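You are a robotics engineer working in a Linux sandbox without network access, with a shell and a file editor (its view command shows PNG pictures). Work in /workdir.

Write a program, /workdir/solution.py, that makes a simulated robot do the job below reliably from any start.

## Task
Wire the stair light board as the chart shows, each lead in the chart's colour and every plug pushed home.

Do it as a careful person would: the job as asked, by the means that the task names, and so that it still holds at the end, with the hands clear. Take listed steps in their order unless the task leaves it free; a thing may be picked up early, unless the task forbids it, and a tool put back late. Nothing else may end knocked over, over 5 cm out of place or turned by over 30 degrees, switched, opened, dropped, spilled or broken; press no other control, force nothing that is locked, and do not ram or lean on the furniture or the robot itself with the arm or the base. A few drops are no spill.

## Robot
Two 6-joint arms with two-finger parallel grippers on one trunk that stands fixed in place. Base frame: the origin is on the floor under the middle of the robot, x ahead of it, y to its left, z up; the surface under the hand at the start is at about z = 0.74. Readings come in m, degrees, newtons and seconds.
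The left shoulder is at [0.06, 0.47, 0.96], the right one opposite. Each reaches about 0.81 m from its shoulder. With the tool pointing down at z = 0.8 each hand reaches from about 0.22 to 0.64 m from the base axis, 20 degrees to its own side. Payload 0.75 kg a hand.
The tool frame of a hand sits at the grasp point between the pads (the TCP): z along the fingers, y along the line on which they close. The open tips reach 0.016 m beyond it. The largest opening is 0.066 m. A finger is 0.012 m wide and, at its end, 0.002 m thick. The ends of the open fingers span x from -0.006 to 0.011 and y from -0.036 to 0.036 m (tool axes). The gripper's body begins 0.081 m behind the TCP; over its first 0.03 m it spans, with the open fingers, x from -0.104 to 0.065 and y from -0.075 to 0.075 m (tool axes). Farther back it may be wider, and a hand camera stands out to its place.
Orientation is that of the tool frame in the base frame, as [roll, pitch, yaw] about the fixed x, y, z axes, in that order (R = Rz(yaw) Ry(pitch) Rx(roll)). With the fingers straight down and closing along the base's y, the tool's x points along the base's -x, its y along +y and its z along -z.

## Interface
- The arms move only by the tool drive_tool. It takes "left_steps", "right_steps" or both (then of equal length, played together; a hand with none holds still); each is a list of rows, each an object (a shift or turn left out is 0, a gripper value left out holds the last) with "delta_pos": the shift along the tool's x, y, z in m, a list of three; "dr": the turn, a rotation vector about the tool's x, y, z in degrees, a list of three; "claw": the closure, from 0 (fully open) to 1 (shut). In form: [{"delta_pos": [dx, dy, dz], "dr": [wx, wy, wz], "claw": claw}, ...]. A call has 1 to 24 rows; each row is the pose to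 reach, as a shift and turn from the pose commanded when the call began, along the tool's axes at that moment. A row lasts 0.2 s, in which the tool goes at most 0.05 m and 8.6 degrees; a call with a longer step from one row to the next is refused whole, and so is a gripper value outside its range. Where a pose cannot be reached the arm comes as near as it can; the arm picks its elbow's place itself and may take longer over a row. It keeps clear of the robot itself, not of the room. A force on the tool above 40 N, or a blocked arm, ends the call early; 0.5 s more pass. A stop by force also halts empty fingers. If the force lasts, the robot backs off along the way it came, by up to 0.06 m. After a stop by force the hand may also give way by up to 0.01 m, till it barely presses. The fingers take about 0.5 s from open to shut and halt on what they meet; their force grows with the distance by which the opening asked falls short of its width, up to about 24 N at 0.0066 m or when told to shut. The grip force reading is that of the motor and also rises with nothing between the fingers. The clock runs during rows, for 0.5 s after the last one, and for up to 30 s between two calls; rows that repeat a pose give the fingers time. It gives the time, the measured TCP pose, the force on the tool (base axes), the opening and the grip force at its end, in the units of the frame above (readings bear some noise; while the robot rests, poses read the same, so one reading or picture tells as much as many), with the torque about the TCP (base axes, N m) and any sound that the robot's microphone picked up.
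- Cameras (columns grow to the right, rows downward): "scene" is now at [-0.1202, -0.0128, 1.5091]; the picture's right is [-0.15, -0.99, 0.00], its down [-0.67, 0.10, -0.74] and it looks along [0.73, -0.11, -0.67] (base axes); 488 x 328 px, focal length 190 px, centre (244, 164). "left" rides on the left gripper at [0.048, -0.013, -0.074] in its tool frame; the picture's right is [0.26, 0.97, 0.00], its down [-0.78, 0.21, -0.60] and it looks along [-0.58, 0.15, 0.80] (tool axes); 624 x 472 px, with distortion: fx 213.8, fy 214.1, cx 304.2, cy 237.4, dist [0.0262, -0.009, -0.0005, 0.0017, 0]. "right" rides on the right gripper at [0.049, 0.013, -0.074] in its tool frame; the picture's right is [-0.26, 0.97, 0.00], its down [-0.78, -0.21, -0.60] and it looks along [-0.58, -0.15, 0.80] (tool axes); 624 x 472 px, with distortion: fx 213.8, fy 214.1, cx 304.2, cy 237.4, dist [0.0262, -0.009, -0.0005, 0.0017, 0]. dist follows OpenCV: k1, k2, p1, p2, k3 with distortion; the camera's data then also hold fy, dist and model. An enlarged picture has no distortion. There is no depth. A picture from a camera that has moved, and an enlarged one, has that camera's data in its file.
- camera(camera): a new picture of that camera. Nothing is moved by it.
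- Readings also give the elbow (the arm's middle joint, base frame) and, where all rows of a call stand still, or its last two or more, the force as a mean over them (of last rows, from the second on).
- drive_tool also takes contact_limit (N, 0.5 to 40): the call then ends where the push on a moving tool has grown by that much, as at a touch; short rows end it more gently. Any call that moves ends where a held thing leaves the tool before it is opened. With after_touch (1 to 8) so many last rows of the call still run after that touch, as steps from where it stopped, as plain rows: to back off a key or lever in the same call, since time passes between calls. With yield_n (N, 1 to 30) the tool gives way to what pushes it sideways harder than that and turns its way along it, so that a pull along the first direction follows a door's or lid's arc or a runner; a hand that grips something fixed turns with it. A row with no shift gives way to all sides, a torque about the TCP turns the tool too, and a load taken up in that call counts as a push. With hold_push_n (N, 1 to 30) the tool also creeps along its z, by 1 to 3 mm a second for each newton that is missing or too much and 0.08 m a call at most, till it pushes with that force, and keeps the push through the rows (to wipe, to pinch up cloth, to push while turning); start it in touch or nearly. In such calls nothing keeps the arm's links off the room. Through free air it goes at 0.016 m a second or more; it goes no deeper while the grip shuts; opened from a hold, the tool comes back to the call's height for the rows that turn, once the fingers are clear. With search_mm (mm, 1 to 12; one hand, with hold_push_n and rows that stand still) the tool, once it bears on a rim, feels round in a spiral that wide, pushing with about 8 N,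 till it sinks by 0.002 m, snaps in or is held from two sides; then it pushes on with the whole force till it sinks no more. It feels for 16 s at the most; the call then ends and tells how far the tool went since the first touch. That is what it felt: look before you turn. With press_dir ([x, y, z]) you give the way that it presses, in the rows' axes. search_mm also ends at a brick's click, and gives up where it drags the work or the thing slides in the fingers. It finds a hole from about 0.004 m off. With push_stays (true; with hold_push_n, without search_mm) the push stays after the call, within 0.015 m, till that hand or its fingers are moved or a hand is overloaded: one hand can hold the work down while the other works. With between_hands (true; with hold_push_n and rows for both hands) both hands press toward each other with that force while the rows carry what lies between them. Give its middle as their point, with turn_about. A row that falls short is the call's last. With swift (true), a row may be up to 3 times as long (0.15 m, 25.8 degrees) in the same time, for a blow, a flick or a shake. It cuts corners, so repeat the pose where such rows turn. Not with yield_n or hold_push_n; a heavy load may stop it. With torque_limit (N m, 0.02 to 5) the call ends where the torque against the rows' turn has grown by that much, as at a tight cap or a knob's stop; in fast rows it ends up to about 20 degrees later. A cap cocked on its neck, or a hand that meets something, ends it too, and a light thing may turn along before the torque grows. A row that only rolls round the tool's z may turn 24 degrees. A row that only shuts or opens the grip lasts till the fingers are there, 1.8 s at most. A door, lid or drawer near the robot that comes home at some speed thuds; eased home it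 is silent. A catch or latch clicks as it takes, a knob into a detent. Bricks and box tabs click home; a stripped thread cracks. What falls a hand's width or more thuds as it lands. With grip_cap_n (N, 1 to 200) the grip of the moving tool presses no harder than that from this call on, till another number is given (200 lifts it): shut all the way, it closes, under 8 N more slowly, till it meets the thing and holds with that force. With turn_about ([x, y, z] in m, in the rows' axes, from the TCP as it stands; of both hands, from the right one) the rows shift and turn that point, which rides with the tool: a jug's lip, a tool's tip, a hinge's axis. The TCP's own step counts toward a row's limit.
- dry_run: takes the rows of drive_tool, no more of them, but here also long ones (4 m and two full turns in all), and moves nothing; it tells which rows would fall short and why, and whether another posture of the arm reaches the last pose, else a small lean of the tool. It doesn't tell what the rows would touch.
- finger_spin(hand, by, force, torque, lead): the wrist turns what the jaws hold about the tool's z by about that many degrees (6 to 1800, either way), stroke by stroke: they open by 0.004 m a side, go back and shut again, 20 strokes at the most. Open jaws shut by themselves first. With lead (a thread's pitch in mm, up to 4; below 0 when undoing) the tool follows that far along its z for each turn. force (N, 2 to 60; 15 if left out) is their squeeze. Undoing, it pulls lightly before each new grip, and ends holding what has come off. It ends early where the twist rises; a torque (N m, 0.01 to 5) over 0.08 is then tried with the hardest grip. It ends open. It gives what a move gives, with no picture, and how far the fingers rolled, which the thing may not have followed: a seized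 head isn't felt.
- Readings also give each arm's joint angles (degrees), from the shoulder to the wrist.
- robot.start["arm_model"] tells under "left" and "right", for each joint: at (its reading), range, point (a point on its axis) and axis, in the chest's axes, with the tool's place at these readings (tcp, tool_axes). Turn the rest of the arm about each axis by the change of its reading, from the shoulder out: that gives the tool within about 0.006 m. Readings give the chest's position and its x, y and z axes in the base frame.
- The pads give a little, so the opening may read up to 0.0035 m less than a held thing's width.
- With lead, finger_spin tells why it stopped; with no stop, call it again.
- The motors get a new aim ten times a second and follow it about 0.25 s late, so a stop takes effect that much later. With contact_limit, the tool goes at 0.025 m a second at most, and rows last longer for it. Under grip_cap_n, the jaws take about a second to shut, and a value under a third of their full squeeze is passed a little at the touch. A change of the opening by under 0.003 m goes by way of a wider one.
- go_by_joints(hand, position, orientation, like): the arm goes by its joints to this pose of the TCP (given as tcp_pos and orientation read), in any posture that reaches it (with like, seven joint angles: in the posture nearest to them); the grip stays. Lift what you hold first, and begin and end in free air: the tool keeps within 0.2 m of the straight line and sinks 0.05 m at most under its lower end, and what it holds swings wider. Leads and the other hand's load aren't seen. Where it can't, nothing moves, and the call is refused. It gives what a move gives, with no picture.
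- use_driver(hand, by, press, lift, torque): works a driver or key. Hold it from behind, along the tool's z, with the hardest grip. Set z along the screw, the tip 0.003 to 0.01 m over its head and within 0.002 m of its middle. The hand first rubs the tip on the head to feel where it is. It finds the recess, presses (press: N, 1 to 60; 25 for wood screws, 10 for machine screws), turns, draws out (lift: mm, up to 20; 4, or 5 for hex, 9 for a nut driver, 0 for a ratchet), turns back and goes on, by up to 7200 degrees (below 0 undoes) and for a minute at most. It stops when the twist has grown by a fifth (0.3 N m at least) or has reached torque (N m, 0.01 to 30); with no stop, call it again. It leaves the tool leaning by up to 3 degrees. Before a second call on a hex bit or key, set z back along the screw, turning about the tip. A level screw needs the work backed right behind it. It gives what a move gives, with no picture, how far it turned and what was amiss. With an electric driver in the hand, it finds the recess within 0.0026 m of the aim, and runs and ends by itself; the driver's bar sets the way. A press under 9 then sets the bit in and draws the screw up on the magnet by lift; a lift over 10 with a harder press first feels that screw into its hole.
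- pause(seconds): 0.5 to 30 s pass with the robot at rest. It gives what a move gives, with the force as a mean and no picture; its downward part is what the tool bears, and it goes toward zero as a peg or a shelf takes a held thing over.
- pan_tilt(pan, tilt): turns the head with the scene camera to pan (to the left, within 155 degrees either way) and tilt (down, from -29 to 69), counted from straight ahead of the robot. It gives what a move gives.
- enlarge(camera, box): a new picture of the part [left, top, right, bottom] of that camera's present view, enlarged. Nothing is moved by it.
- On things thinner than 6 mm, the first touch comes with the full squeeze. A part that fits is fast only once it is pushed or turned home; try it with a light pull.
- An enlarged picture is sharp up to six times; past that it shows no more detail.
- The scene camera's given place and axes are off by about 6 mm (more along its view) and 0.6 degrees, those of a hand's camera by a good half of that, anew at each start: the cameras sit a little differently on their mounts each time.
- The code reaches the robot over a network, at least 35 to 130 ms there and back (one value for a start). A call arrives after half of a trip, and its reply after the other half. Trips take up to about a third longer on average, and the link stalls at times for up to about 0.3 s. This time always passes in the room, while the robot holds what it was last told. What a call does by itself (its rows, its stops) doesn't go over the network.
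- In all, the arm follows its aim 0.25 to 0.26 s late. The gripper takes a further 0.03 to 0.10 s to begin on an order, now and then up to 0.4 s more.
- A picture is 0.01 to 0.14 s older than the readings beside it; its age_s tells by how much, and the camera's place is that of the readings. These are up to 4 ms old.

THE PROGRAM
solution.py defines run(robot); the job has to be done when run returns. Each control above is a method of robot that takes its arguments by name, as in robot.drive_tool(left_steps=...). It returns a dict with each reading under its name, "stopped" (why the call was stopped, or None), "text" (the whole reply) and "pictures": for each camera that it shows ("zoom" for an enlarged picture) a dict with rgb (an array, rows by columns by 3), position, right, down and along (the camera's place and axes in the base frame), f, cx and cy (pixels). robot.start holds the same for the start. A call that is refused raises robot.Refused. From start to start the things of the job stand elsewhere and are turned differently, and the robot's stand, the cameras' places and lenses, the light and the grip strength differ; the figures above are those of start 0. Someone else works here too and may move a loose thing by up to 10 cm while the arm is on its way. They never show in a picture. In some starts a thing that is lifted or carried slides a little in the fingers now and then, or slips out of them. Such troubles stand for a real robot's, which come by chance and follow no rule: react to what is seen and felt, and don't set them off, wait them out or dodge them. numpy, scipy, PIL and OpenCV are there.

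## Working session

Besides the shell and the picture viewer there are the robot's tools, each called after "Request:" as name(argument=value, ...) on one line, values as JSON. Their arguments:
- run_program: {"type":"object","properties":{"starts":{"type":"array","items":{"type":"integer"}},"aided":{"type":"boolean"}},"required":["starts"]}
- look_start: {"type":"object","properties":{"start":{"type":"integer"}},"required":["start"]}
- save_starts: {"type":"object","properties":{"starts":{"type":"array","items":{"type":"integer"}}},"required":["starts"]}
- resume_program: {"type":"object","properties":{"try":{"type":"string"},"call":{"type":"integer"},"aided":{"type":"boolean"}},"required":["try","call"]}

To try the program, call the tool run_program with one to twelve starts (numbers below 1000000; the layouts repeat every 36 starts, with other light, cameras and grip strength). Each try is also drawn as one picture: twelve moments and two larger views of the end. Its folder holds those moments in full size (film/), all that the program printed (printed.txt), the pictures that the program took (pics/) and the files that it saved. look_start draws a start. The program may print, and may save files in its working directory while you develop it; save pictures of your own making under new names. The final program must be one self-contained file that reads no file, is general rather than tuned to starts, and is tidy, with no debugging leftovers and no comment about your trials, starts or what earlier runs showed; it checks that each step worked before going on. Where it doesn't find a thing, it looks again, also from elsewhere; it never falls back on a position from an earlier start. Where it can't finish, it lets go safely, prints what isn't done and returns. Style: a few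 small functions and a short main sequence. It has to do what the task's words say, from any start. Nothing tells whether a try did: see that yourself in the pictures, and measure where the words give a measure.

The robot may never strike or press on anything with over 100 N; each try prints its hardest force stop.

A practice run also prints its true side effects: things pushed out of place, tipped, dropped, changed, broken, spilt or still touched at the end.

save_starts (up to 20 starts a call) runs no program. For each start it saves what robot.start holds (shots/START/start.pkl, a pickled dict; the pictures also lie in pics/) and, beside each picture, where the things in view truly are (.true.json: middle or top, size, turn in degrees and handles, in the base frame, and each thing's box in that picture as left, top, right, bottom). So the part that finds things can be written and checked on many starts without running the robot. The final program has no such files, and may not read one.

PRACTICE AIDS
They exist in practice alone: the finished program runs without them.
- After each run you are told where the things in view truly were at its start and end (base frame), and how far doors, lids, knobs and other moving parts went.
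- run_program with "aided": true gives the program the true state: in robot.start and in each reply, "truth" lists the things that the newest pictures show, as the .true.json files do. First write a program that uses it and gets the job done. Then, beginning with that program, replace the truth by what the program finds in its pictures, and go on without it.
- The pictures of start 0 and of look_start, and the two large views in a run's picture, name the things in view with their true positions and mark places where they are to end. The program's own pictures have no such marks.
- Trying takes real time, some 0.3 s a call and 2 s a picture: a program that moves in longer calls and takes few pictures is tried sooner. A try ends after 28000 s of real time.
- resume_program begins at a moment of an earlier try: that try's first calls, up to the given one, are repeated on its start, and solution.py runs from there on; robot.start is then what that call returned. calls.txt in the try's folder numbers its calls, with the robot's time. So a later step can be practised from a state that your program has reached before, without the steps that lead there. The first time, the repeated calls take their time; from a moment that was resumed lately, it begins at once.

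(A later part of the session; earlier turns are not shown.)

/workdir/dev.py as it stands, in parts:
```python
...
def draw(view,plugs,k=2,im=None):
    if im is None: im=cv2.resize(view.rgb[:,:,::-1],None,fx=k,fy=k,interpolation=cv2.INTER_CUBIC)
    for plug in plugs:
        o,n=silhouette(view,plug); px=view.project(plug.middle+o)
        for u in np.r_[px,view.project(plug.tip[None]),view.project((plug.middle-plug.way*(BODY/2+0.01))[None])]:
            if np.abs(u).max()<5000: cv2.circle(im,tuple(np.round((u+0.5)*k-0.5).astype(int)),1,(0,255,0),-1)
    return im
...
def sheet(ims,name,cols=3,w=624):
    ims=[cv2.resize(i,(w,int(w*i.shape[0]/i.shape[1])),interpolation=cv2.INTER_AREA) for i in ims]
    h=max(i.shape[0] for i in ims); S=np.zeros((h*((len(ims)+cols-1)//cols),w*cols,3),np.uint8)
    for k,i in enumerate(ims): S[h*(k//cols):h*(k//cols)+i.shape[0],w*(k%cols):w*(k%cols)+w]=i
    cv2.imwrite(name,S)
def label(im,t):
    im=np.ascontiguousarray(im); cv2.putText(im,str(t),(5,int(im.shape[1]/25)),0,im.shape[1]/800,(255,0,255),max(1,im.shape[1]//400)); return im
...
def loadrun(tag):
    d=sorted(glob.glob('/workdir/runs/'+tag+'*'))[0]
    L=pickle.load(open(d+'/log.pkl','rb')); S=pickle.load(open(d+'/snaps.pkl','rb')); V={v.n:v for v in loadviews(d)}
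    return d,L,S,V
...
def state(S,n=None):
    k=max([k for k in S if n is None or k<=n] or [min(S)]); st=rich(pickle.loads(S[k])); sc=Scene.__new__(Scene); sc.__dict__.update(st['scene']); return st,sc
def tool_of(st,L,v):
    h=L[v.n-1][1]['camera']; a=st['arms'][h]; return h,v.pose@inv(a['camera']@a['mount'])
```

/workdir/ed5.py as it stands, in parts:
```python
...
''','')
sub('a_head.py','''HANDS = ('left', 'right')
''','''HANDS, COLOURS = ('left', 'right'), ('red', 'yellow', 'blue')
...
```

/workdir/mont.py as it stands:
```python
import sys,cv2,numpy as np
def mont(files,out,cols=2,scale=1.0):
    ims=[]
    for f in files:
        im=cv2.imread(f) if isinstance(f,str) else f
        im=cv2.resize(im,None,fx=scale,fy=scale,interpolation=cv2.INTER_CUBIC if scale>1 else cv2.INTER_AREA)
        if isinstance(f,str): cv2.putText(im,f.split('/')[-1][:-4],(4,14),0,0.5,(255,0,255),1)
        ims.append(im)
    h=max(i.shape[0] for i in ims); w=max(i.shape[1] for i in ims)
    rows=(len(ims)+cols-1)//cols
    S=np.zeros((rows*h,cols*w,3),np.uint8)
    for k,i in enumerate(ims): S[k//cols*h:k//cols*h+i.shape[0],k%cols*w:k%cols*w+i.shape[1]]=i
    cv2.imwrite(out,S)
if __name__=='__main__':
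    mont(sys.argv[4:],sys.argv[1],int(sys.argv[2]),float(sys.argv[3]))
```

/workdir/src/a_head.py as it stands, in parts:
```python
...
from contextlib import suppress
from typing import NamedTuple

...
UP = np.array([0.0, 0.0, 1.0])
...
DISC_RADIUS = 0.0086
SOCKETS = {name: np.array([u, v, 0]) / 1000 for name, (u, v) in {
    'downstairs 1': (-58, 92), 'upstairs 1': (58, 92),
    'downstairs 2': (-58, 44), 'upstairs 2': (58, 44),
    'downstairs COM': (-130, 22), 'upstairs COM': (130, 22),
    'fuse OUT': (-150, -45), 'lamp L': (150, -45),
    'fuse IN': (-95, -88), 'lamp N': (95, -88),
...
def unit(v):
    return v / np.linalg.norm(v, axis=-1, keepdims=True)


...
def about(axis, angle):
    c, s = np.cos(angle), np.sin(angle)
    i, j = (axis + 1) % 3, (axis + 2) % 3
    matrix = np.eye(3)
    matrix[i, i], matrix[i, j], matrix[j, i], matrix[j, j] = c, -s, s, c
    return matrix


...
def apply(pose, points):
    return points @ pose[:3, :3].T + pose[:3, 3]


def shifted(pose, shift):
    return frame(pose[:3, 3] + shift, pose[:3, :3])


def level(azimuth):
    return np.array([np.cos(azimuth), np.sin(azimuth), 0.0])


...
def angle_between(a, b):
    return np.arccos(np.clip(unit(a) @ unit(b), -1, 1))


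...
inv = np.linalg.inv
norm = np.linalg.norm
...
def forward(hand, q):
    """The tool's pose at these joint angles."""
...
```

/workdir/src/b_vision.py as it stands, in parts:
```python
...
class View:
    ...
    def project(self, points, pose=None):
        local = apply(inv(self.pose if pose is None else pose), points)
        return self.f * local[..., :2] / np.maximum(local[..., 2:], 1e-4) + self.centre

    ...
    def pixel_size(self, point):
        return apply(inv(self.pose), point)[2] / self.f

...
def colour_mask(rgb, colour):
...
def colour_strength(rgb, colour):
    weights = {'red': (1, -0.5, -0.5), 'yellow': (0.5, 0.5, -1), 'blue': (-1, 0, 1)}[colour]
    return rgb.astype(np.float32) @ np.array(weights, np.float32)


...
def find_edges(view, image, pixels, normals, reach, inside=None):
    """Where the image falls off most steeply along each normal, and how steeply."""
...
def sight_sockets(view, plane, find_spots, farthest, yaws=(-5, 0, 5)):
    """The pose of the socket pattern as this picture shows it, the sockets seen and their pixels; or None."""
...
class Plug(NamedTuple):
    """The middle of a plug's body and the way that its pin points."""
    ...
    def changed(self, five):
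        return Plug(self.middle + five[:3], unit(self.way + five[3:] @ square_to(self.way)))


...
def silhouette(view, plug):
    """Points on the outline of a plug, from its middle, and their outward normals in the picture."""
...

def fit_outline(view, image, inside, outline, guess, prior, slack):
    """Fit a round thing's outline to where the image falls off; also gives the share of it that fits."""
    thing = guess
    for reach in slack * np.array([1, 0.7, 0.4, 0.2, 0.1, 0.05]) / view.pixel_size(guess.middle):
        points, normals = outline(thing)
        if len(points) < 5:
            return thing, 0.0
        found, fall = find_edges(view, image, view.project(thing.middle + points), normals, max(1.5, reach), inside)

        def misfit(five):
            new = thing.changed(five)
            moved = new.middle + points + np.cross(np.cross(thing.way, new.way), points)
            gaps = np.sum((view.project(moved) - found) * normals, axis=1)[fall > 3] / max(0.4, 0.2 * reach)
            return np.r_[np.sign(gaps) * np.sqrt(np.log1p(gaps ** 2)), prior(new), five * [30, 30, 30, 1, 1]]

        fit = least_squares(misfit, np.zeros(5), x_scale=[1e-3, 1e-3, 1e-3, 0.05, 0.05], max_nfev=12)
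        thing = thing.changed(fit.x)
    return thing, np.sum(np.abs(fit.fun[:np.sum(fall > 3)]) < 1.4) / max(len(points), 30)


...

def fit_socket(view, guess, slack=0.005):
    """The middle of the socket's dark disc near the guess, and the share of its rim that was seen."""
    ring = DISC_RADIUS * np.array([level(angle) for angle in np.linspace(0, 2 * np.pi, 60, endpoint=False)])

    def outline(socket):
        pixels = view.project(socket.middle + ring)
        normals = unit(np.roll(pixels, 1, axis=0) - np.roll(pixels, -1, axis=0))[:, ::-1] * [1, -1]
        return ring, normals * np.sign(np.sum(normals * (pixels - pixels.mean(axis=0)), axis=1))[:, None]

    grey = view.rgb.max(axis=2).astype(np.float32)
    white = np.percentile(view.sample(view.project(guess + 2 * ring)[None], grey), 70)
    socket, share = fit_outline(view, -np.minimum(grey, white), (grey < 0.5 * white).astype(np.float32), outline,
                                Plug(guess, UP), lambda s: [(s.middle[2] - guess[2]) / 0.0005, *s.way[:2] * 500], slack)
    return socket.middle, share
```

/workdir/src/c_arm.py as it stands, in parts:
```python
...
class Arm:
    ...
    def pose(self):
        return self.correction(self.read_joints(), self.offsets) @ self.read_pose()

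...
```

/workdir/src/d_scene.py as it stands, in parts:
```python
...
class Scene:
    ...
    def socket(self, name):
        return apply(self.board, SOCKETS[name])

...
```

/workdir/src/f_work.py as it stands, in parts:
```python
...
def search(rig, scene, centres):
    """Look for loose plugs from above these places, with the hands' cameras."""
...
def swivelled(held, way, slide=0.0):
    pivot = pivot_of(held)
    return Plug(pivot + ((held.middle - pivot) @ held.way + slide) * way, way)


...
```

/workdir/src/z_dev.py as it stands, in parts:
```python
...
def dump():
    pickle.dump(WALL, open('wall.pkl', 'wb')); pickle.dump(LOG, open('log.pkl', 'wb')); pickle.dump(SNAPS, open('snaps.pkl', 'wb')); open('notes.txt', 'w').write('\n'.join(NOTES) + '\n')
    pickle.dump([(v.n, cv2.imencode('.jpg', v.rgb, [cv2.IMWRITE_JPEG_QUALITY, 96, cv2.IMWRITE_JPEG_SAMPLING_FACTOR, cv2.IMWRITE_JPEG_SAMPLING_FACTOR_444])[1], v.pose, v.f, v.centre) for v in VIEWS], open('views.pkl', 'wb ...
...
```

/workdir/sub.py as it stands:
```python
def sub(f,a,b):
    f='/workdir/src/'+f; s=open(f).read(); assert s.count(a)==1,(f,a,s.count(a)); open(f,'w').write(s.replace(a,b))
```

View /workdir/v/a.png

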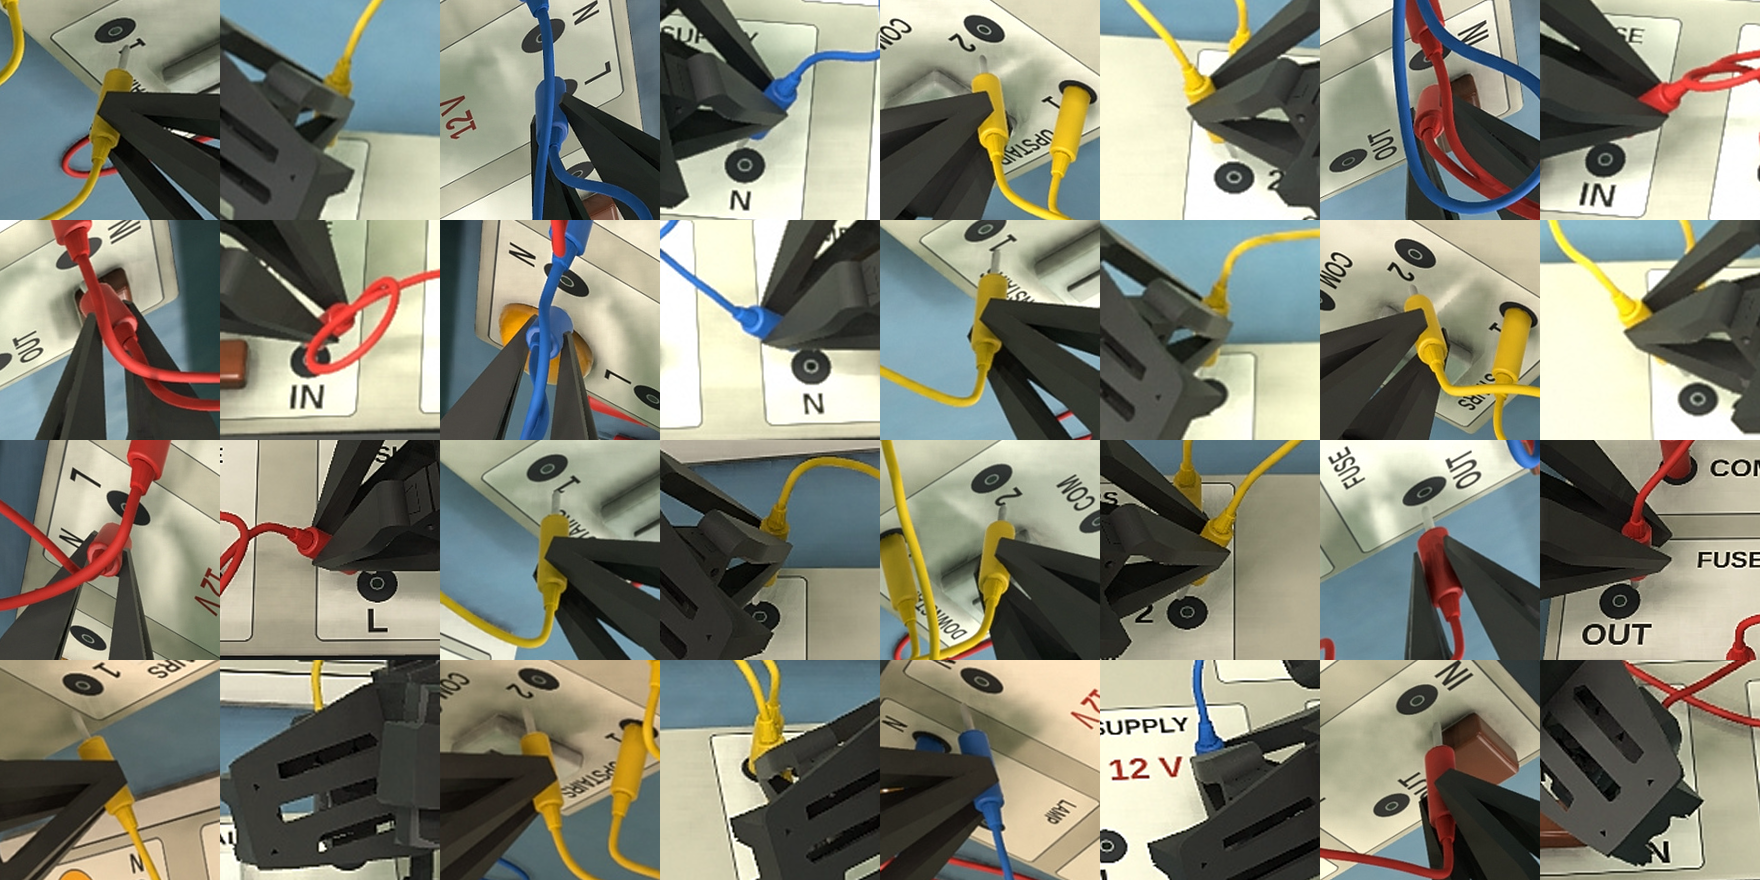

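```bash
cd /workdir && python3 - <<'E'
s=open('src/b_vision.py').read()
a=s.index('def fit_outline('); b=s.index('def fit_socket(')
new='''class Sight(NamedTuple):
    """A view of a thing: an image that falls off at its outline, where its inside may be, and that outline."""
    view: View
    image: np.ndarray
    inside: np.ndarray
    outline: Callable

    def edges(self, thing, slack):
        """A measure of how far the thing, moved a little, is from the edges near it; and how many were sought."""
        points, normals = self.outline(thing)
        if len(points) < 5:
            return lambda new: np.zeros(0), 0
        reach = slack / self.view.pixel_size(thing.middle)
        found, fall = find_edges(self.view, self.image, self.view.project(thing.middle + points), normals,
                                 max(1.5, reach), self.inside)

        def gaps(new):
            moved = new.middle + points + np.cross(np.cross(thing.way, new.way), points)
            return np.sum((self.view.project(moved) - found) * normals, axis=1)[fall > 3] / max(0.4, 0.2 * reach)

        return gaps, len(points)


def fit_outline(sights, guess, prior, slack):
    """Fit a round thing's outline to the sights; also gives the share of it that fits in each."""
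    thing = guess
    for part in (1, 0.7, 0.4, 0.2, 0.1, 0.05):
        edges = [sight.edges(thing, part * slack) for sight in sights]

        def misfit(five):
            new = thing.changed(five)
            gaps = np.concatenate([measure(new) for measure, _ in edges])
            return np.r_[np.sign(gaps) * np.sqrt(np.log1p(gaps ** 2)), prior(new), five * [30, 30, 30, 1, 1]]

        thing = thing.changed(least_squares(misfit, np.zeros(5), x_scale=[1e-3] * 3 + [0.05] * 2, max_nfev=12).x)
    return thing, [np.sum(np.abs(measure(thing)) < 2.47) / max(sought, 30) for measure, sought in edges]


def sight_of_plug(view, colour):
    def outline(plug):
        points, normals = silhouette(view, plug)
        return points - 0.45 * view.pixel_size(plug.middle) * normals @ view.pose[:3, :2].T, normals

    return Sight(view, colour_strength(view.rgb, colour), np.float32(colour_mask(view.rgb, colour)), outline)


def sight_of_held(view, colour, tool):
    """The sight of a plug in a hand at this pose, allowing for what the fingers hide and shade."""
    def outline(plug):
        points, normals = silhouette(view, plug)
        local, eye = apply(inv(tool), plug.middle + points), apply(inv(tool), view.pose[:3, 3])
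        x, y, z = np.linspace(local, local + 0.05 * unit(eye - local), 20).T
        hidden = np.any((np.abs(y) > 0.0056) & (np.abs(y) < 0.016 - 0.41 * z) & (z < 0.017)
                        & (np.abs(x - 0.0025) < 0.0113 - 0.13 * z), axis=1)
        return points[~hidden], normals[~hidden]

    image = np.minimum(colour_strength(view.rgb, colour) * 180 / (view.rgb.max(axis=2) + np.float32(30)), 90)
    return Sight(view, image, np.float32(image > 25), outline)


def fit_plug(view, colour, guess, prior):
    plug, (share,) = fit_outline([sight_of_plug(view, colour)], guess, prior, 0.004)
    return plug, share


'''
s=s[:a]+new+s[b:]
old=s[s.index("    socket, share = fit_outline(view, -np"):]
s=s.replace(old,'''    sight = Sight(view, -np.minimum(grey, white), np.float32(grey < 0.5 * white), outline)
    socket, (share,) = fit_outline([sight], Plug(guess, UP),
                                   lambda fit: [(fit.middle[2] - guess[2]) / 0.0005, *fit.way[:2] * 500], slack)
    return socket.middle, share
''')
open('src/b_vision.py','w').write(s)
from sub import sub
sub('a_head.py','from typing import NamedTuple','from typing import Callable, NamedTuple')
E
cat > t55.py <<'E'
exec(open('dev.py').read())
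import re
def samples():
  for tag in ('031_start23','031_start20','031_start27','031_start21'):
    d,L,S,V=loadrun(tag); N=open(d+'/notes.txt').read()
    for m in re.finditer(r'\[(\d+)\] held \[(.*?)\] th (\S+)(.*)',N):
        n=int(m[1]); st,sc=state(S,n); v=V[n]; h,T=tool_of(st,L,v); th=np.radians(float(m[3]))
        held=Plug(np.array(m[2].split(),float)/1000,np.array([np.sin(th),0,np.cos(th)]))
        line=L[n-2][1].get('camera')=='scene'; w=V[n-2 if line else n-1]; p=held.moved(T)
        sock=min(SOCKETS,key=lambda s:norm((sc.socket(s)-p.tip)[:2]))
        colour=[c for c,e in sc.wires if sock in e][0]
        t=re.search(r'TRUE d\[(.*?)\] z\S+ tilt (\d+)',m[4]); tilt=float(t[2]) if t and np.abs(np.array(t[1].split(),float)).max()<15 else None
        yield dict(tag=tag[9:]+':%d'%n,v=v,w=w,T=T,held=held,hole=sc.socket(sock),sock=sock,colour=colour,tilt=tilt,line=line)
def ang(h): return np.degrees(np.arctan2(h.way[0],h.way[2]))
def tilt(p): return np.degrees(angle_between(p.way,-UP))
if __name__=='__main__':
  out=[]
  for s in samples():
    v,w,T=s['v'],s['w'],s['T']; h1,r1=fit_socket(v,s['hole']); h2,r2=fit_socket(w,s['hole'],0.004); w.pose=shifted(w.pose,h1-h2)
    sights=[sight_of_held(x,s['colour'],T) for x in (v,w)]; res=[]
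    for dth in (0,-12,12):
        g=swivelled(s['held'],about(1,np.radians(dth))@s['held'].way)
        def prior(fit):
            held=fit.moved(inv(T))
            return [held.middle[1]/0.001,held.way[1]/0.02,np.cross(g.way,held.way)[1]/0.1,np.cross(g.way,held.middle-g.middle)[1]/0.001]
        f,sh=fit_outline(sights,g.moved(T),prior,0.004); res.append((ang(f.moved(inv(T))),tilt(f),*sh))
    s['res']=res; s['rims']=(r1,r2); s['shift']=h1-h2; out.append(s)
    b=max(res,key=lambda r:r[2]+r[3])
    print(s['tag'],s['sock'][-6:],'L' if s['line'] else 'v','%.1f %.1f'%(r1,r2),'th%.0f'%ang(s['held']),'true',s['tilt'],'old %.0f new %.0f'%(tilt(s['held'].moved(T)),b[1]),'|',' '.join('%.0f:%.2f/%.2f'%(r[0],r[2],r[3]) for r in res))
  pickle.dump(out,open('side.pkl','wb'))
E
time python3 t55.py
```

```text
23:66 airs 1 L 1.0 1.0 th70 true 16.0 old 15 new 15 | 70:0.91/0.79 70:0.91/0.79 70:0.91/0.79
23:77 airs 1 v 0.9 0.9 th61 true 3.0 old 6 new 3 | 58:0.80/0.67 58:0.80/0.67 58:0.78/0.67
23:105 airs 1 L 1.0 1.0 th79 true 26.0 old 25 new 26 | 81:0.98/0.91 81:0.91/0.91 81:0.98/0.91
23:118 airs 1 v 0.9 1.0 th55 true 1.0 old 0 new 1 | 55:0.97/0.86 55:0.97/0.86 56:0.97/0.85
23:149 lamp N L 0.9 1.0 th69 true None old 28 new 30 | 71:0.78/0.84 71:0.78/0.84 71:0.78/0.82
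23:160 lamp N v 1.0 1.0 th41 true None old 1 new 1 | 39:0.79/0.78 39:0.79/0.76 39:0.79/0.78
23:190 pply N L 1.0 0.8 th70 true None old 25 new 28 | 74:0.83/0.72 74:0.83/0.72 74:0.83/0.72
23:203 pply N v 0.9 0.8 th45 true None old 1 new 2 | 43:0.73/0.93 43:0.76/0.95 43:0.76/0.95
23:232 airs 2 L 1.0 1.0 th70 true 16.0 old 15 new 15 | 70:0.98/0.80 70:0.98/0.80 70:0.98/0.80
23:243 airs 2 v 1.0 1.0 th50 true 4.0 old 4 new 3 | 52:0.78/0.76 52:0.78/0.76 52:0.78/0.79
23:271 airs 2 L 1.0 1.0 th80 true 26.0 old 25 new 26 | 81:0.87/0.66 81:0.87/0.67 81:0.87/0.67
23:283 airs 2 v 1.0 1.0 th51 true 1.0 old 4 new 1 | 55:0.81/0.67 55:0.83/0.67 55:0.83/0.67
23:312 pply L L 1.0 0.4 th70 true 30.0 old 30 new 31 | 71:0.85/0.61 71:0.97/0.61 71:0.85/0.59
23:325 pply L v 0.8 0.4 th40 true 4.0 old 0 new 3 | 37:0.70/0.42 37:0.72/0.44 37:0.70/0.43
23:354 use IN L 1.0 0.6 th100 true 46.0 old 45 new 48 | 103:0.80/0.57 103:0.80/0.57 103:0.80/0.58
23:369 use IN v 0.5 0.6 th49 true 6.0 old 6 new 5 | 50:0.67/0.84 50:0.67/0.84 50:0.67/0.84
23:401 rs COM L 1.0 1.0 th70 true 21.0 old 20 new 21 | 71:0.81/0.78 70:0.79/0.80 71:0.81/0.77
23:412 rs COM v 0.9 1.0 th48 true 2.0 old 2 new 0 | 50:0.82/0.77 50:0.82/0.77 50:0.82/0.77
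23:441 se OUT L 1.0 1.0 th70 true 17.0 old 15 new 19 | 74:0.86/0.73 74:0.86/0.73 74:0.86/0.73
23:452 se OUT v 0.9 1.0 th51 true 2.0 old 4 new 1 | 55:0.92/0.72 55:0.92/0.72 55:0.89/0.71
23:500 rs COM L 1.0 1.0 th80 true 31.0 old 30 new 31 | 82:0.79/0.79 82:0.77/0.79 82:0.79/0.79
23:513 rs COM v 0.9 1.0 th50 true 1.0 old 0 new 1 | 50:0.79/0.80 50:0.77/0.80 50:0.79/0.80
20:65 pply L L 1.0 0.1 th70 true 31.0 old 30 new 27 | 67:0.53/0.66 67:0.53/0.66 67:0.53/0.65
20:77 pply L v 0.9 0.2 th38 true 3.0 old 2 new 5 | 34:0.87/0.01 31:0.88/0.03 35:0.89/0.01
20:105 use IN L 1.0 0.1 th70 true 31.0 old 30 new 33 | 73:0.81/0.04 44:0.53/0.27 74:0.81/0.04
20:117 use IN v 1.0 0.1 th42 true 1.0 old 2 new 5 | 35:0.12/0.69 34:0.15/0.68 45:0.89/0.26
20:148 pply N L 0.9 0.4 th69 true None old 29 new 26 | 66:0.55/0.55 66:0.55/0.55 66:0.55/0.56
20:160 pply N v 0.9 0.3 th44 true None old 4 new 2 | 34:0.73/0.29 34:0.75/0.27 42:0.79/0.38
20:220 lamp N L 1.0 0.8 th79 true 42.0 old 39 new 42 | 81:0.80/0.68 81:0.78/0.68 81:0.80/0.68
20:234 lamp N v 0.9 0.7 th32 true 6.0 old 7 new 6 | 33:0.82/0.66 33:0.84/0.65 34:0.81/0.64
20:388 lamp N L 0.7 0.6 th31 true 1.0 old 2 new 1 | 29:0.67/0.50 26:0.67/0.51 29:0.69/0.50
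20:413 airs 1 L 1.0 0.2 th70 true 21.0 old 20 new 20 | 70:0.90/0.41 70:0.90/0.41 70:0.90/0.41
20:426 airs 1 v 1.0 0.1 th46 true 4.0 old 4 new 9 | 39:0.72/0.07 29:0.60/0.12 58:0.78/0.11
20:454 airs 1 L 1.0 1.0 th80 true 26.0 old 25 new 24 | 79:0.85/0.59 79:0.89/0.60 79:0.92/0.59
20:467 airs 1 v 1.0 0.9 th55 true 2.0 old 0 new 3 | 57:0.76/0.63 57:0.76/0.63 57:0.78/0.63
20:500 airs 2 L 1.0 1.0 th90 true 36.0 old 35 new 37 | 92:0.77/0.66 92:0.79/0.64 92:0.79/0.66
20:513 airs 2 v 0.9 0.9 th55 true 3.0 old 1 new 1 | 59:0.88/0.46 55:0.92/0.48 59:0.88/0.46
27:65 use IN L 0.9 1.0 th70 true 32.0 old 30 new 29 | 69:0.83/0.57 69:0.89/0.55 69:0.83/0.59
27:78 use IN v 0.9 1.0 th40 true 2.0 old 0 new 3 | 37:0.81/0.86 36:0.81/0.86 37:0.78/0.88
27:108 pply L L 1.0 0.8 th80 true 40.0 old 39 new 39 | 80:0.77/0.84 80:0.73/0.84 80:0.75/0.81
27:122 pply L v 0.9 0.8 th39 true 2.0 old 1 new 2 | 37:0.77/0.72 37:0.78/0.72 38:0.79/0.72
27:154 pply N L 1.0 0.4 th69 true None old 29 new 26 | 67:0.53/0.61 67:0.55/0.62 67:0.53/0.61
27:168 pply N v 0.9 0.2 th43 true None old 3 new 1 | 41:0.58/0.69 40:0.62/0.66 41:0.62/0.70
27:200 lamp N L 1.0 0.4 th89 true None old 49 new 46 | 86:0.93/0.37 86:0.92/0.35 88:0.85/0.41
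27:216 lamp N v 0.9 0.5 th39 true None old 1 new 2 | 38:0.90/0.42 38:0.90/0.42 38:0.90/0.42
27:248 airs 1 L 1.0 1.0 th70 true 16.0 old 15 new 16 | 71:0.90/0.76 71:0.90/0.76 71:0.93/0.74
27:260 airs 1 v 1.0 0.9 th54 true 1.0 old 1 new 2 | 56:0.88/0.59 56:0.88/0.59 56:0.88/0.59
27:287 airs 1 L 1.0 1.0 th80 true 27.0 old 25 new 27 | 81:0.66/0.69 81:0.68/0.68 81:0.68/0.67
27:299 airs 1 v 0.9 1.0 th53 true 1.0 old 2 new 2 | 57:0.90/0.69 56:0.90/0.69 57:0.90/0.67
27:331 airs 2 L 1.0 1.0 th70 true 21.0 old 20 new 22 | 72:0.73/0.70 72:0.73/0.70 72:0.73/0.70
27:342 airs 2 v 0.9 0.9 th52 true 2.0 old 2 new 3 | 53:0.80/0.66 53:0.80/0.66 53:0.80/0.64
27:372 airs 2 L 1.0 1.0 th80 true 26.0 old 25 new 29 | 84:0.86/0.60 84:0.91/0.60 84:0.89/0.59
27:384 airs 2 v 1.0 0.9 th54 true 1.0 old 1 new 3 | 57:0.81/0.68 52:0.93/0.64 57:0.84/0.68
27:413 rs COM L 1.0 1.0 th80 true 26.0 old 25 new 25 | 80:0.71/0.74 80:0.71/0.74 80:0.71/0.74
27:425 rs COM v 0.9 1.0 th54 true 1.0 old 1 new 1 | 56:0.63/0.64 56:0.80/0.64 56:0.73/0.64
27:453 se OUT L 1.0 1.0 th89 true 5.0 old 34 new 25 | 80:0.39/0.70 80:0.39/0.72 80:0.36/0.72
27:464 se OUT L 1.0 1.0 th87 true 7.0 old 32 new 7 | 78:0.60/0.42 62:0.71/0.91 79:0.62/0.42
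27:476 se OUT L 1.0 1.0 th81 true 12.0 old 26 new 12 | 67:0.79/0.98 67:0.79/0.98 67:0.79/0.98
27:489 se OUT v 0.9 1.0 th46 true 19.0 old 9 new 22 | 40:0.77/0.09 33:0.91/0.40 50:0.81/0.09
27:496 se OUT L 1.0 1.0 th51 true 21.0 old 4 new 19 | 36:0.77/0.83 36:0.74/0.83 50:0.51/0.82
27:510 se OUT L 0.9 0.9 th47 true 15.0 old 7 new 16 | 38:0.89/0.91 38:0.86/0.91 46:0.70/0.84
21:63 airs 1 L 1.0 1.0 th71 true 20.0 old 16 new 19 | 75:0.93/0.70 75:0.91/0.70 75:0.91/0.70
21:74 airs 1 v 1.0 1.0 th52 true 3.0 old 2 new 3 | 52:0.89/0.82 52:0.89/0.82 52:0.89/0.82
21:106 airs 1 L 1.0 1.0 th90 true 40.0 old 39 new 40 | 90:0.98/0.96 90:0.98/0.96 90:0.98/0.96
21:120 airs 1 v 0.9 1.0 th46 true 4.0 old 3 new 4 | 45:0.83/0.98 45:0.87/0.98 46:0.83/0.98
21:153 airs 2 L 1.0 1.0 th70 true 17.0 old 15 new 19 | 74:0.36/0.72 74:0.73/0.42 74:0.71/0.42
21:166 airs 2 v 0.9 0.8 th53 true 1.0 old 2 new 3 | 57:0.79/0.60 57:0.79/0.63 57:0.77/0.60
21:195 airs 2 L 1.0 1.0 th80 true 26.0 old 25 new 25 | 80:0.93/0.71 80:0.93/0.74 80:0.93/0.69
21:206 airs 2 v 1.0 1.0 th52 true 4.0 old 3 new 4 | 51:0.95/0.81 51:0.95/0.80 51:0.95/0.81
21:238 lamp N L 1.0 1.0 th79 true None old 24 new 26 | 80:0.60/0.90 80:0.60/0.93 80:0.60/0.88
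21:250 lamp N v 1.0 1.0 th52 true None old 3 new 4 | 52:0.79/0.94 52:0.79/0.95 52:0.79/0.95
21:281 pply N L 1.0 1.0 th80 true None old 25 new 26 | 81:0.64/0.93 81:0.62/0.93 81:0.60/0.95
21:293 pply N v 1.0 1.0 th54 true None old 1 new 2 | 53:0.68/0.95 53:0.68/0.93 53:0.68/0.93
21:326 use IN L 1.0 0.1 th70 true 16.0 old 15 new 15 | 70:0.87/0.01 69:0.87/0.01 77:0.79/0.00
21:338 use IN v 1.0 0.2 th53 true 1.0 old 2 new 12 | 42:0.72/0.15 41:0.67/0.13 73:0.49/0.14
21:386 use IN L 0.9 0.1 th36 true 8.0 old 1 new 1 | 36:0.83/0.19 33:0.86/0.13 39:0.49/0.23
21:404 use IN L 0.8 0.1 th40 true 5.0 old 4 new 11 | 47:0.78/0.06 25:0.63/0.10 48:0.78/0.06
21:460 pply L L 1.0 1.0 th70 true 15.0 old 15 new 15 | 71:0.77/0.77 71:0.81/0.77 71:0.77/0.77
21:471 pply L v 1.0 1.0 th53 true 2.0 old 2 new 3 | 52:0.84/0.67 52:0.84/0.67 52:0.84/0.68
21:503 rs COM L 1.0 1.0 th70 true 35.0 old 34 new 35 | 71:0.84/0.72 71:0.86/0.74 71:0.77/0.70
21:516 rs COM v 0.8 1.0 th26 true 6.0 old 9 new 5 | 29:0.74/1.00 29:0.77/1.00 29:0.74/1.00
real	2m25.313s
user	2m24.594s
sys	0m0.718s
```

```bash
cd /workdir && cat > t56.py <<'E'
exec(open('t55.py').read().split("if __name__")[0])
last=None
for s in samples():
    if not s['line']: continue
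    w=s['w']; h2,r2=fit_socket(w,s['hole'],0.004); h1,r1=fit_socket(s['v'],s['hole'])
    print(s['tag'],s['sock'][-6:],'%.1f'%r2,'cam y %.1f'%w.pose[1,3],np.round((h2-s['hole'])@w.pose[:3,:2]*1000,1),np.round((h1-s['hole'])*1000,1))
E
python3 t56.py | awk '{printf "%s | ", $0; if (NR%2==0) print ""}'
```

```text
23:66 airs 1 1.0 cam y 0.5 [ 0.1 -0.3] [ 0.3 -0.5 -0.7] | 23:105 airs 1 1.0 cam y -0.5 [-0.5 -0.1] [ 0.4  0.1 -0. ] | 
23:149 lamp N 1.0 cam y 0.5 [ 0.1 -0.5] [-0.1  0.1 -0.2] | 23:190 pply N 0.8 cam y -0.5 [ 0.  -0.2] [-0.  -0.2 -0.6] | 
23:232 airs 2 1.0 cam y -0.5 [-0.5 -0.1] [ 0.1  0.  -0.1] | 23:271 airs 2 1.0 cam y 0.5 [ 0.1 -0.4] [-0.1 -0.5 -0.5] | 
23:312 pply L 0.4 cam y -0.5 [-0.1 -0.1] [-1.5 -1.1 -0.5] | 23:354 use IN 0.6 cam y -0.5 [-0.1 -0. ] [-0.3 -0.3 -0.1] | 
23:401 rs COM 1.0 cam y -0.5 [-0.4 -0. ] [-0.4 -0.  -0. ] | 23:441 se OUT 1.0 cam y -0.5 [-0.3  0. ] [-0.1 -0.1 -0. ] | 
23:500 rs COM 1.0 cam y 0.5 [ 0.1 -0.3] [ 0.1 -0.6 -0.6] | 20:65 pply L 0.1 cam y -0.5 [ 1.3 -0.4] [ 0.1 -1.1 -0.1] | 
20:105 use IN 0.1 cam y -0.5 [11.4 -2.3] [-1.  -1.2 -0.5] | 20:148 pply N 0.4 cam y 0.5 [-0.1 -0.1] [ 0.4  1.3 -0.6] | 
20:220 lamp N 0.8 cam y 0.5 [ 0.2 -0.6] [-0.1  1.4 -0.5] | 20:388 lamp N 0.6 cam y 0.5 [ 0.6 -0.3] [-0.6  0.8 -0.3] | 
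20:413 airs 1 0.2 cam y -0.5 [ 1.6 -0.6] [-0.5 -0.3  1.2] | 20:454 airs 1 1.0 cam y 0.5 [-0.2 -0.3] [ 0.2 -0.3 -0.8] | 
20:500 airs 2 1.0 cam y 0.5 [ 0.1 -0.4] [ 0.9 -0.8 -0.8] | 27:65 use IN 1.0 cam y -0.5 [3.1 0.1] [ 0.4 -0.  -0.4] | 
27:108 pply L 0.8 cam y 0.5 [ 0.1 -0.6] [ 0.5  0.1 -0.3] | 27:154 pply N 0.4 cam y 0.5 [ 0.1 -0.3] [ 0.2  0.3 -0.4] | 
27:200 lamp N 0.4 cam y 0.5 [ 0.4 -0. ] [-0.8  0.4  0.1] | 27:248 airs 1 1.0 cam y -0.5 [0.9 0.1] [ 0.6 -0.7  0.1] | 
27:287 airs 1 1.0 cam y 0.5 [ 0.1 -0.6] [ 0.2 -0.3 -0.4] | 27:331 airs 2 1.0 cam y 0.5 [-0.1 -0.6] [ 0.   0.3 -0.6] | 
27:372 airs 2 1.0 cam y -0.5 [1.6 0.2] [ 0.5 -0.8 -0.1] | 27:413 rs COM 1.0 cam y -0.5 [2.4 0.1] [ 0.6 -0.3 -0. ] | 
27:453 se OUT 1.0 cam y -0.5 [3.4 0. ] [ 0.7 -0.1  0.3] | 27:464 se OUT 1.0 cam y -0.5 [3.3 0.1] [ 0.4  0.1 -0.2] | 
27:476 se OUT 1.0 cam y -0.5 [3.4 0. ] [ 0.6 -0.  -0. ] | 27:496 se OUT 1.0 cam y -0.5 [ 3.3 -0. ] [ 0.6 -0.1 -0.2] | 
27:510 se OUT 0.9 cam y -0.5 [3.2 0.2] [ 1.  -0.1  0.2] | 21:63 airs 1 1.0 cam y 0.5 [-0.4  0. ] [ 1.2  1.9 -1.1] | 
21:106 airs 1 1.0 cam y 0.5 [-0.2 -0.1] [-0.6  1.7 -0.9] | 21:153 airs 2 1.0 cam y -0.5 [ 3.9 -0.1] [-0.3  0.2 -0.6] | 
21:195 airs 2 1.0 cam y 0.5 [-0.6 -0.3] [ 0.8  2.1 -1. ] | 21:238 lamp N 1.0 cam y 0.5 [-0.6 -0.3] [ 1.6  0.4 -1.1] | 
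21:281 pply N 1.0 cam y 0.5 [-0.3 -0.4] [ 0.4  0.9 -0.9] | 21:326 use IN 0.1 cam y -0.5 [-4.4  1.6] [-0.6 -0.6 -0.7] | 
21:386 use IN 0.1 cam y -0.5 [-0.   0.9] [ 0.  -0.3 -0.7] | 21:404 use IN 0.1 cam y -0.5 [-3.   1.2] [-0.1  0.3 -0.2] | 
21:460 pply L 1.0 cam y 0.5 [-0.4 -0.3] [-0.5  0.9 -0.8] | 21:503 rs COM 1.0 cam y 0.5 [-0.7 -0.2] [ 2.   1.2 -1.1] | 
```

```bash
cd /workdir && cat > t57.py <<'E'
exec(open('t55.py').read().split("if __name__")[0])
ims=[]
for s in samples():
    if s['tag'] in ('20:65','20:105','20:413','21:326','21:386','27:154'):
        w=s['w']; im=draw(w,[s['held'].moved(s['T'])],1)
        for u in w.project(s['hole']+DISC_RADIUS*np.array([level(a) for a in np.arange(0,6.3,.2)])): cv2.circle(im,tuple(u.round().astype(int)),1,(255,0,255),-1)
        ims.append(label(im[86:386,112:512],s['tag']))
sheet(ims,'v/a.png',3,500)
E
python3 t57.py
```

```text
(no output)
```

View /workdir/v/a.png

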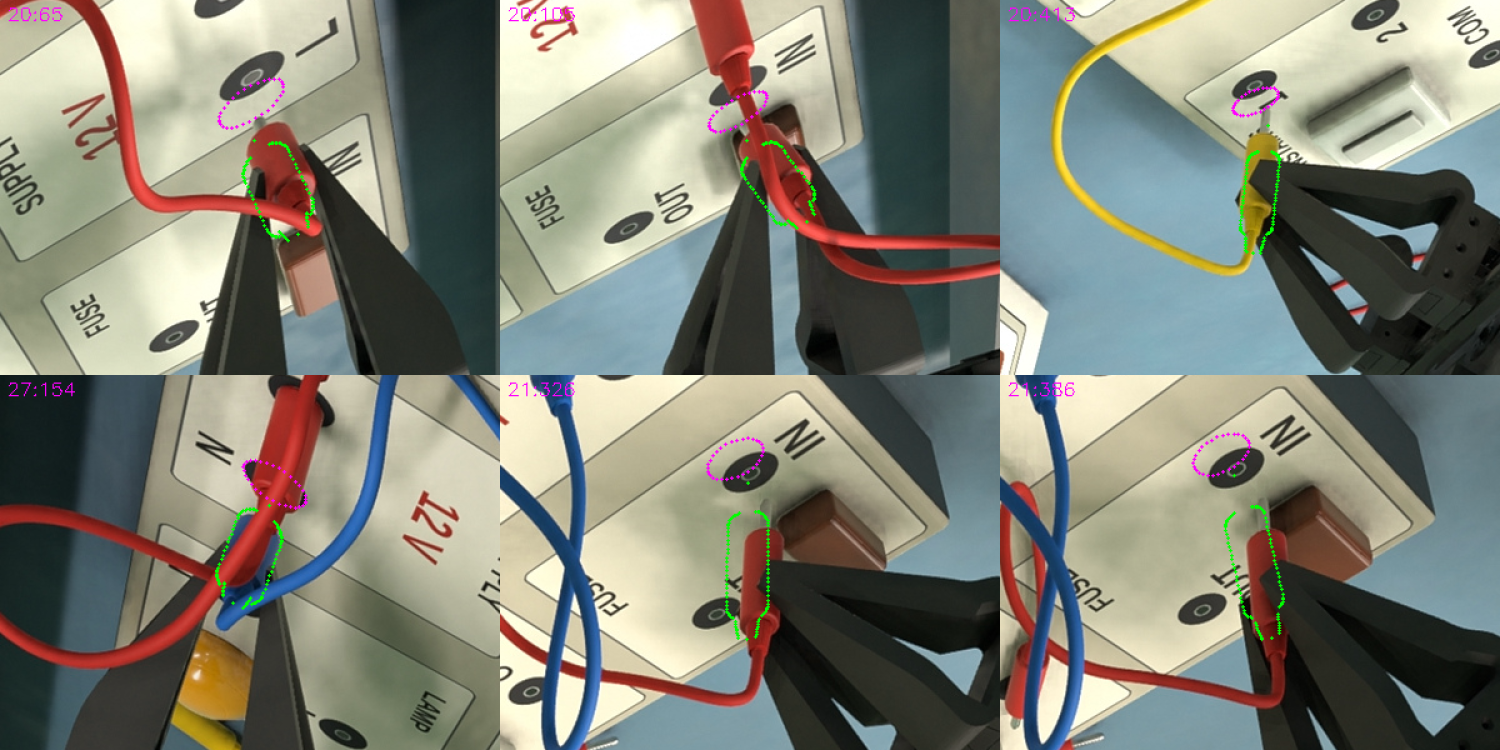

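```bash
cd /workdir && cat > t56.py <<'E'
exec(open('t55.py').read().split("if __name__")[0])
for s in samples():
    w=s['w']; h2,r2=fit_socket(w,s['hole'],0.004); h3,r3=fit_socket(w,s['hole'],0.009)
    if r2<0.75 or r3<r2-0.05: print(s['tag'],s['sock'][-6:],'%.1f %.1f'%(r2,r3),np.round((h2-s['hole'])@w.pose[:3,:2]*1000,1),np.round((h3-s['hole'])@w.pose[:3,:2]*1000,1))
E
python3 t56.py | awk '{printf "%s | ", $0; if (NR%2==0) print ""}'; echo; grep -h calibrated runs/031*/notes.txt | sed 's/array(//g' | cut -c1-260
```

```text
23:312 pply L 0.4 0.4 [-0.1 -0.1] [-0.1 -0.1] | 23:325 pply L 0.4 0.4 [-0.  0.] [-0.  0.] | 
23:354 use IN 0.6 0.6 [-0.1 -0. ] [-0.1 -0. ] | 23:369 use IN 0.6 0.6 [ 0.1 -0.1] [ 0.1 -0.1] | 
20:65 pply L 0.1 0.8 [ 1.3 -0.4] [-5.3 -0.7] | 20:77 pply L 0.2 0.7 [-10.1   1.6] [-5.2 -0.6] | 
20:105 use IN 0.1 0.1 [11.4 -2.3] [-3.  -0.7] | 20:117 use IN 0.1 0.7 [ 0.3 -0.5] [-7.6 -0.2] | 
20:148 pply N 0.4 0.4 [-0.1 -0.1] [-0.1 -0.1] | 20:160 pply N 0.3 0.3 [-0.1 -0.1] [-0.1 -0.1] | 
20:234 lamp N 0.7 0.7 [ 0.3 -0.5] [ 0.3 -0.5] | 20:388 lamp N 0.6 0.6 [ 0.6 -0.3] [ 0.6 -0.3] | 
20:413 airs 1 0.2 1.0 [ 1.6 -0.6] [-3.  -1.1] | 20:426 airs 1 0.1 1.0 [ 4.4 -2.1] [-3.  -1.1] | 
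27:154 pply N 0.4 0.4 [ 0.1 -0.3] [ 0.1 -0.3] | 27:168 pply N 0.2 0.2 [0.5 0.1] [0.5 0.1] | 
27:200 lamp N 0.4 0.4 [ 0.4 -0. ] [ 0.4 -0. ] | 27:216 lamp N 0.5 0.5 [ 0.4 -0.1] [ 0.4 -0.1] | 
21:326 use IN 0.1 1.0 [-4.4  1.6] [5.9 0.2] | 21:338 use IN 0.2 0.8 [-0.   0.8] [ 5.9 -0.2] | 
21:386 use IN 0.1 1.0 [-0.   0.9] [5.9 0.2] | 21:404 use IN 0.1 0.8 [-3.   1.2] [ 5.8 -0.1] | 

[42] calibrated 18 0.4465945434888609 [0.3226 0.0399 0.7767] -88.78400611410873 {'left': ([-0.26, -0.22, -0.06, -0.34,  2.82, -6.6 ]), [ 0.3, -4.1, -4. ])), 'right': ([-1.29, -0.44,  0.41,  3.26,  1.99,  0.08]), [-2.2,  1.6, -4.9]))}
[40] calibrated 16 0.4171683117998921 [ 0.487  -0.1197  0.7765] -87.63192597630304 {'left': ([ 0.19,  0.49, -0.74,  0.52, -0.85, -0.2 ]), [ 1.4,  0.7, -0.2])), 'right': ([ 2.21,  0.52, -0.69, -6.56, -0.58,  1.58]), [ 0.1, -1.1,  1.9]))}
[42] calibrated 18 0.3561565421564038 [0.384  0.0212 0.7754] -95.67868714126756 {'left': ([-0.28, -0.09, -0.09,  2.45, -1.69,  0.59]), [-1.2, -0.1,  3.2])), 'right': ([-0.61,  0.15,  0.09, -0.98,  1.38, -0.18]), [-1.6,  1.9,  1.3]))}
[42] calibrated 18 0.32516703838140537 [ 0.3403 -0.0349  0.7755] -89.9903353840594 {'left': ([-0.68, -0.09, -0.32,  3.24, -0.88, -3.05]), [-2.8,  2.8, -1.7])), 'right': ([ 0.9 ,  0.35, -0.22, -4.23,  0.3 , -0.12]), [1.4, 0.6, 2.1]))}
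```

```bash
cd /workdir && cat > t58.py <<'E'
exec(open('dev.py').read())
for d in sorted(glob.glob('runs/03[01]_*')):
    d,L,S,V=loadrun(d[5:]); st,sc=state(S,0); n0=min(S); out=[]
    cal=[n for n in sorted(V) if n<n0 and L[n-1][1]['camera']!='scene']
    for n in cal:
        v=V[n]
        if abs(v.pose[1,3])>0.4 and v.pose[2,3]>1.08:
            s=sight_sockets(v,sc.board,dark_discs,0.06)
            out.append('%d%s:%s'%(n,L[n-1][1]['camera'][0],s and '%d/%.1f'%(len(s[1]),np.abs(v.project(apply(sc.board,s[1]))-s[2]).max()*v.pixel_size(sc.board[:3,3])*1000)))
    print(d[-11:],out)
E
python3 t58.py
```

```text
030_start13 ['23l:None', '41r:10/34.0', '50l:12/9.0']
030_start15 ['23l:10/52.8', '41r:None', '50l:12/0.5']
030_start18 ['23l:None', '41r:10/48.4', '50l:12/1.9']
030_start21 ['21l:11/18.6', '39r:None', '48l:11/0.9']
030_start23 ['23l:10/59.0', '41r:12/19.7', '50l:12/0.6']
030_start24 ['23l:11/36.1', '41r:12/13.7', '50l:12/0.3']
030_start28 ['23l:None', '41r:12/18.4', '50l:12/1.6']
030_start30 ['23l:12/32.5', '41r:12/16.5', '50l:12/0.6']
030_start32 ['23l:12/13.7', '41r:12/28.8', '50l:12/0.6']
030_start34 ['23l:12/15.9', '39r:12/12.3', '48l:12/1.6']
031_start20 ['23l:12/55.4', '41r:None', '50l:12/1.4']
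031_start21 ['21l:11/18.9', '39r:None', '48l:11/0.5']
031_start23 ['23l:10/59.0', '41r:12/19.1', '50l:12/0.6']
031_start27 ['23l:10/58.4', '41r:None', '50l:12/0.7']
```

```bash
cd /workdir && cat > t58.py <<'E'
exec(open('dev.py').read())
ims=[]
for tag,n in (('030_start13',23),('030_start15',41),('030_start18',23),('030_start21',39),('030_start28',23),('031_start20',41),('031_start27',41)):
    d,L,S,V=loadrun(tag); st,sc=state(S,0); v=V[n]; a=st['arms'][L[n-1][1]['camera']]; h=a['hand']
    r=[l[2] for l in L[:n] if h+'_tcp_pos' in l[2]][-1]; q=np.radians(np.delete(r[h+'_joint angles'],2))
    s1=sight_sockets(v,sc.board,dark_discs,0.12); s3=sight_sockets(v,sc.board,dark_discs,0.12,range(-12,13,3))
    v.pose=forward(h,q+a['offsets'])@inv(forward(h,q))@v.pose@a['mount']; s2=sight_sockets(v,sc.board,dark_discs,0.02)
    print(tag,[s and len(s[1]) for s in (s1,s3,s2)]); ims.append(v.rgb[:,:,::-1])
sheet(ims,'v/a.png',4,400)
E
python3 t58.py
```

```text
030_start13 [None, None, 8]
030_start15 [10, None, 10]
030_start18 [None, None, 9]
030_start21 [None, None, 7]
030_start28 [10, None, 10]
031_start20 [None, None, 10]
031_start27 [None, None, 9]
```

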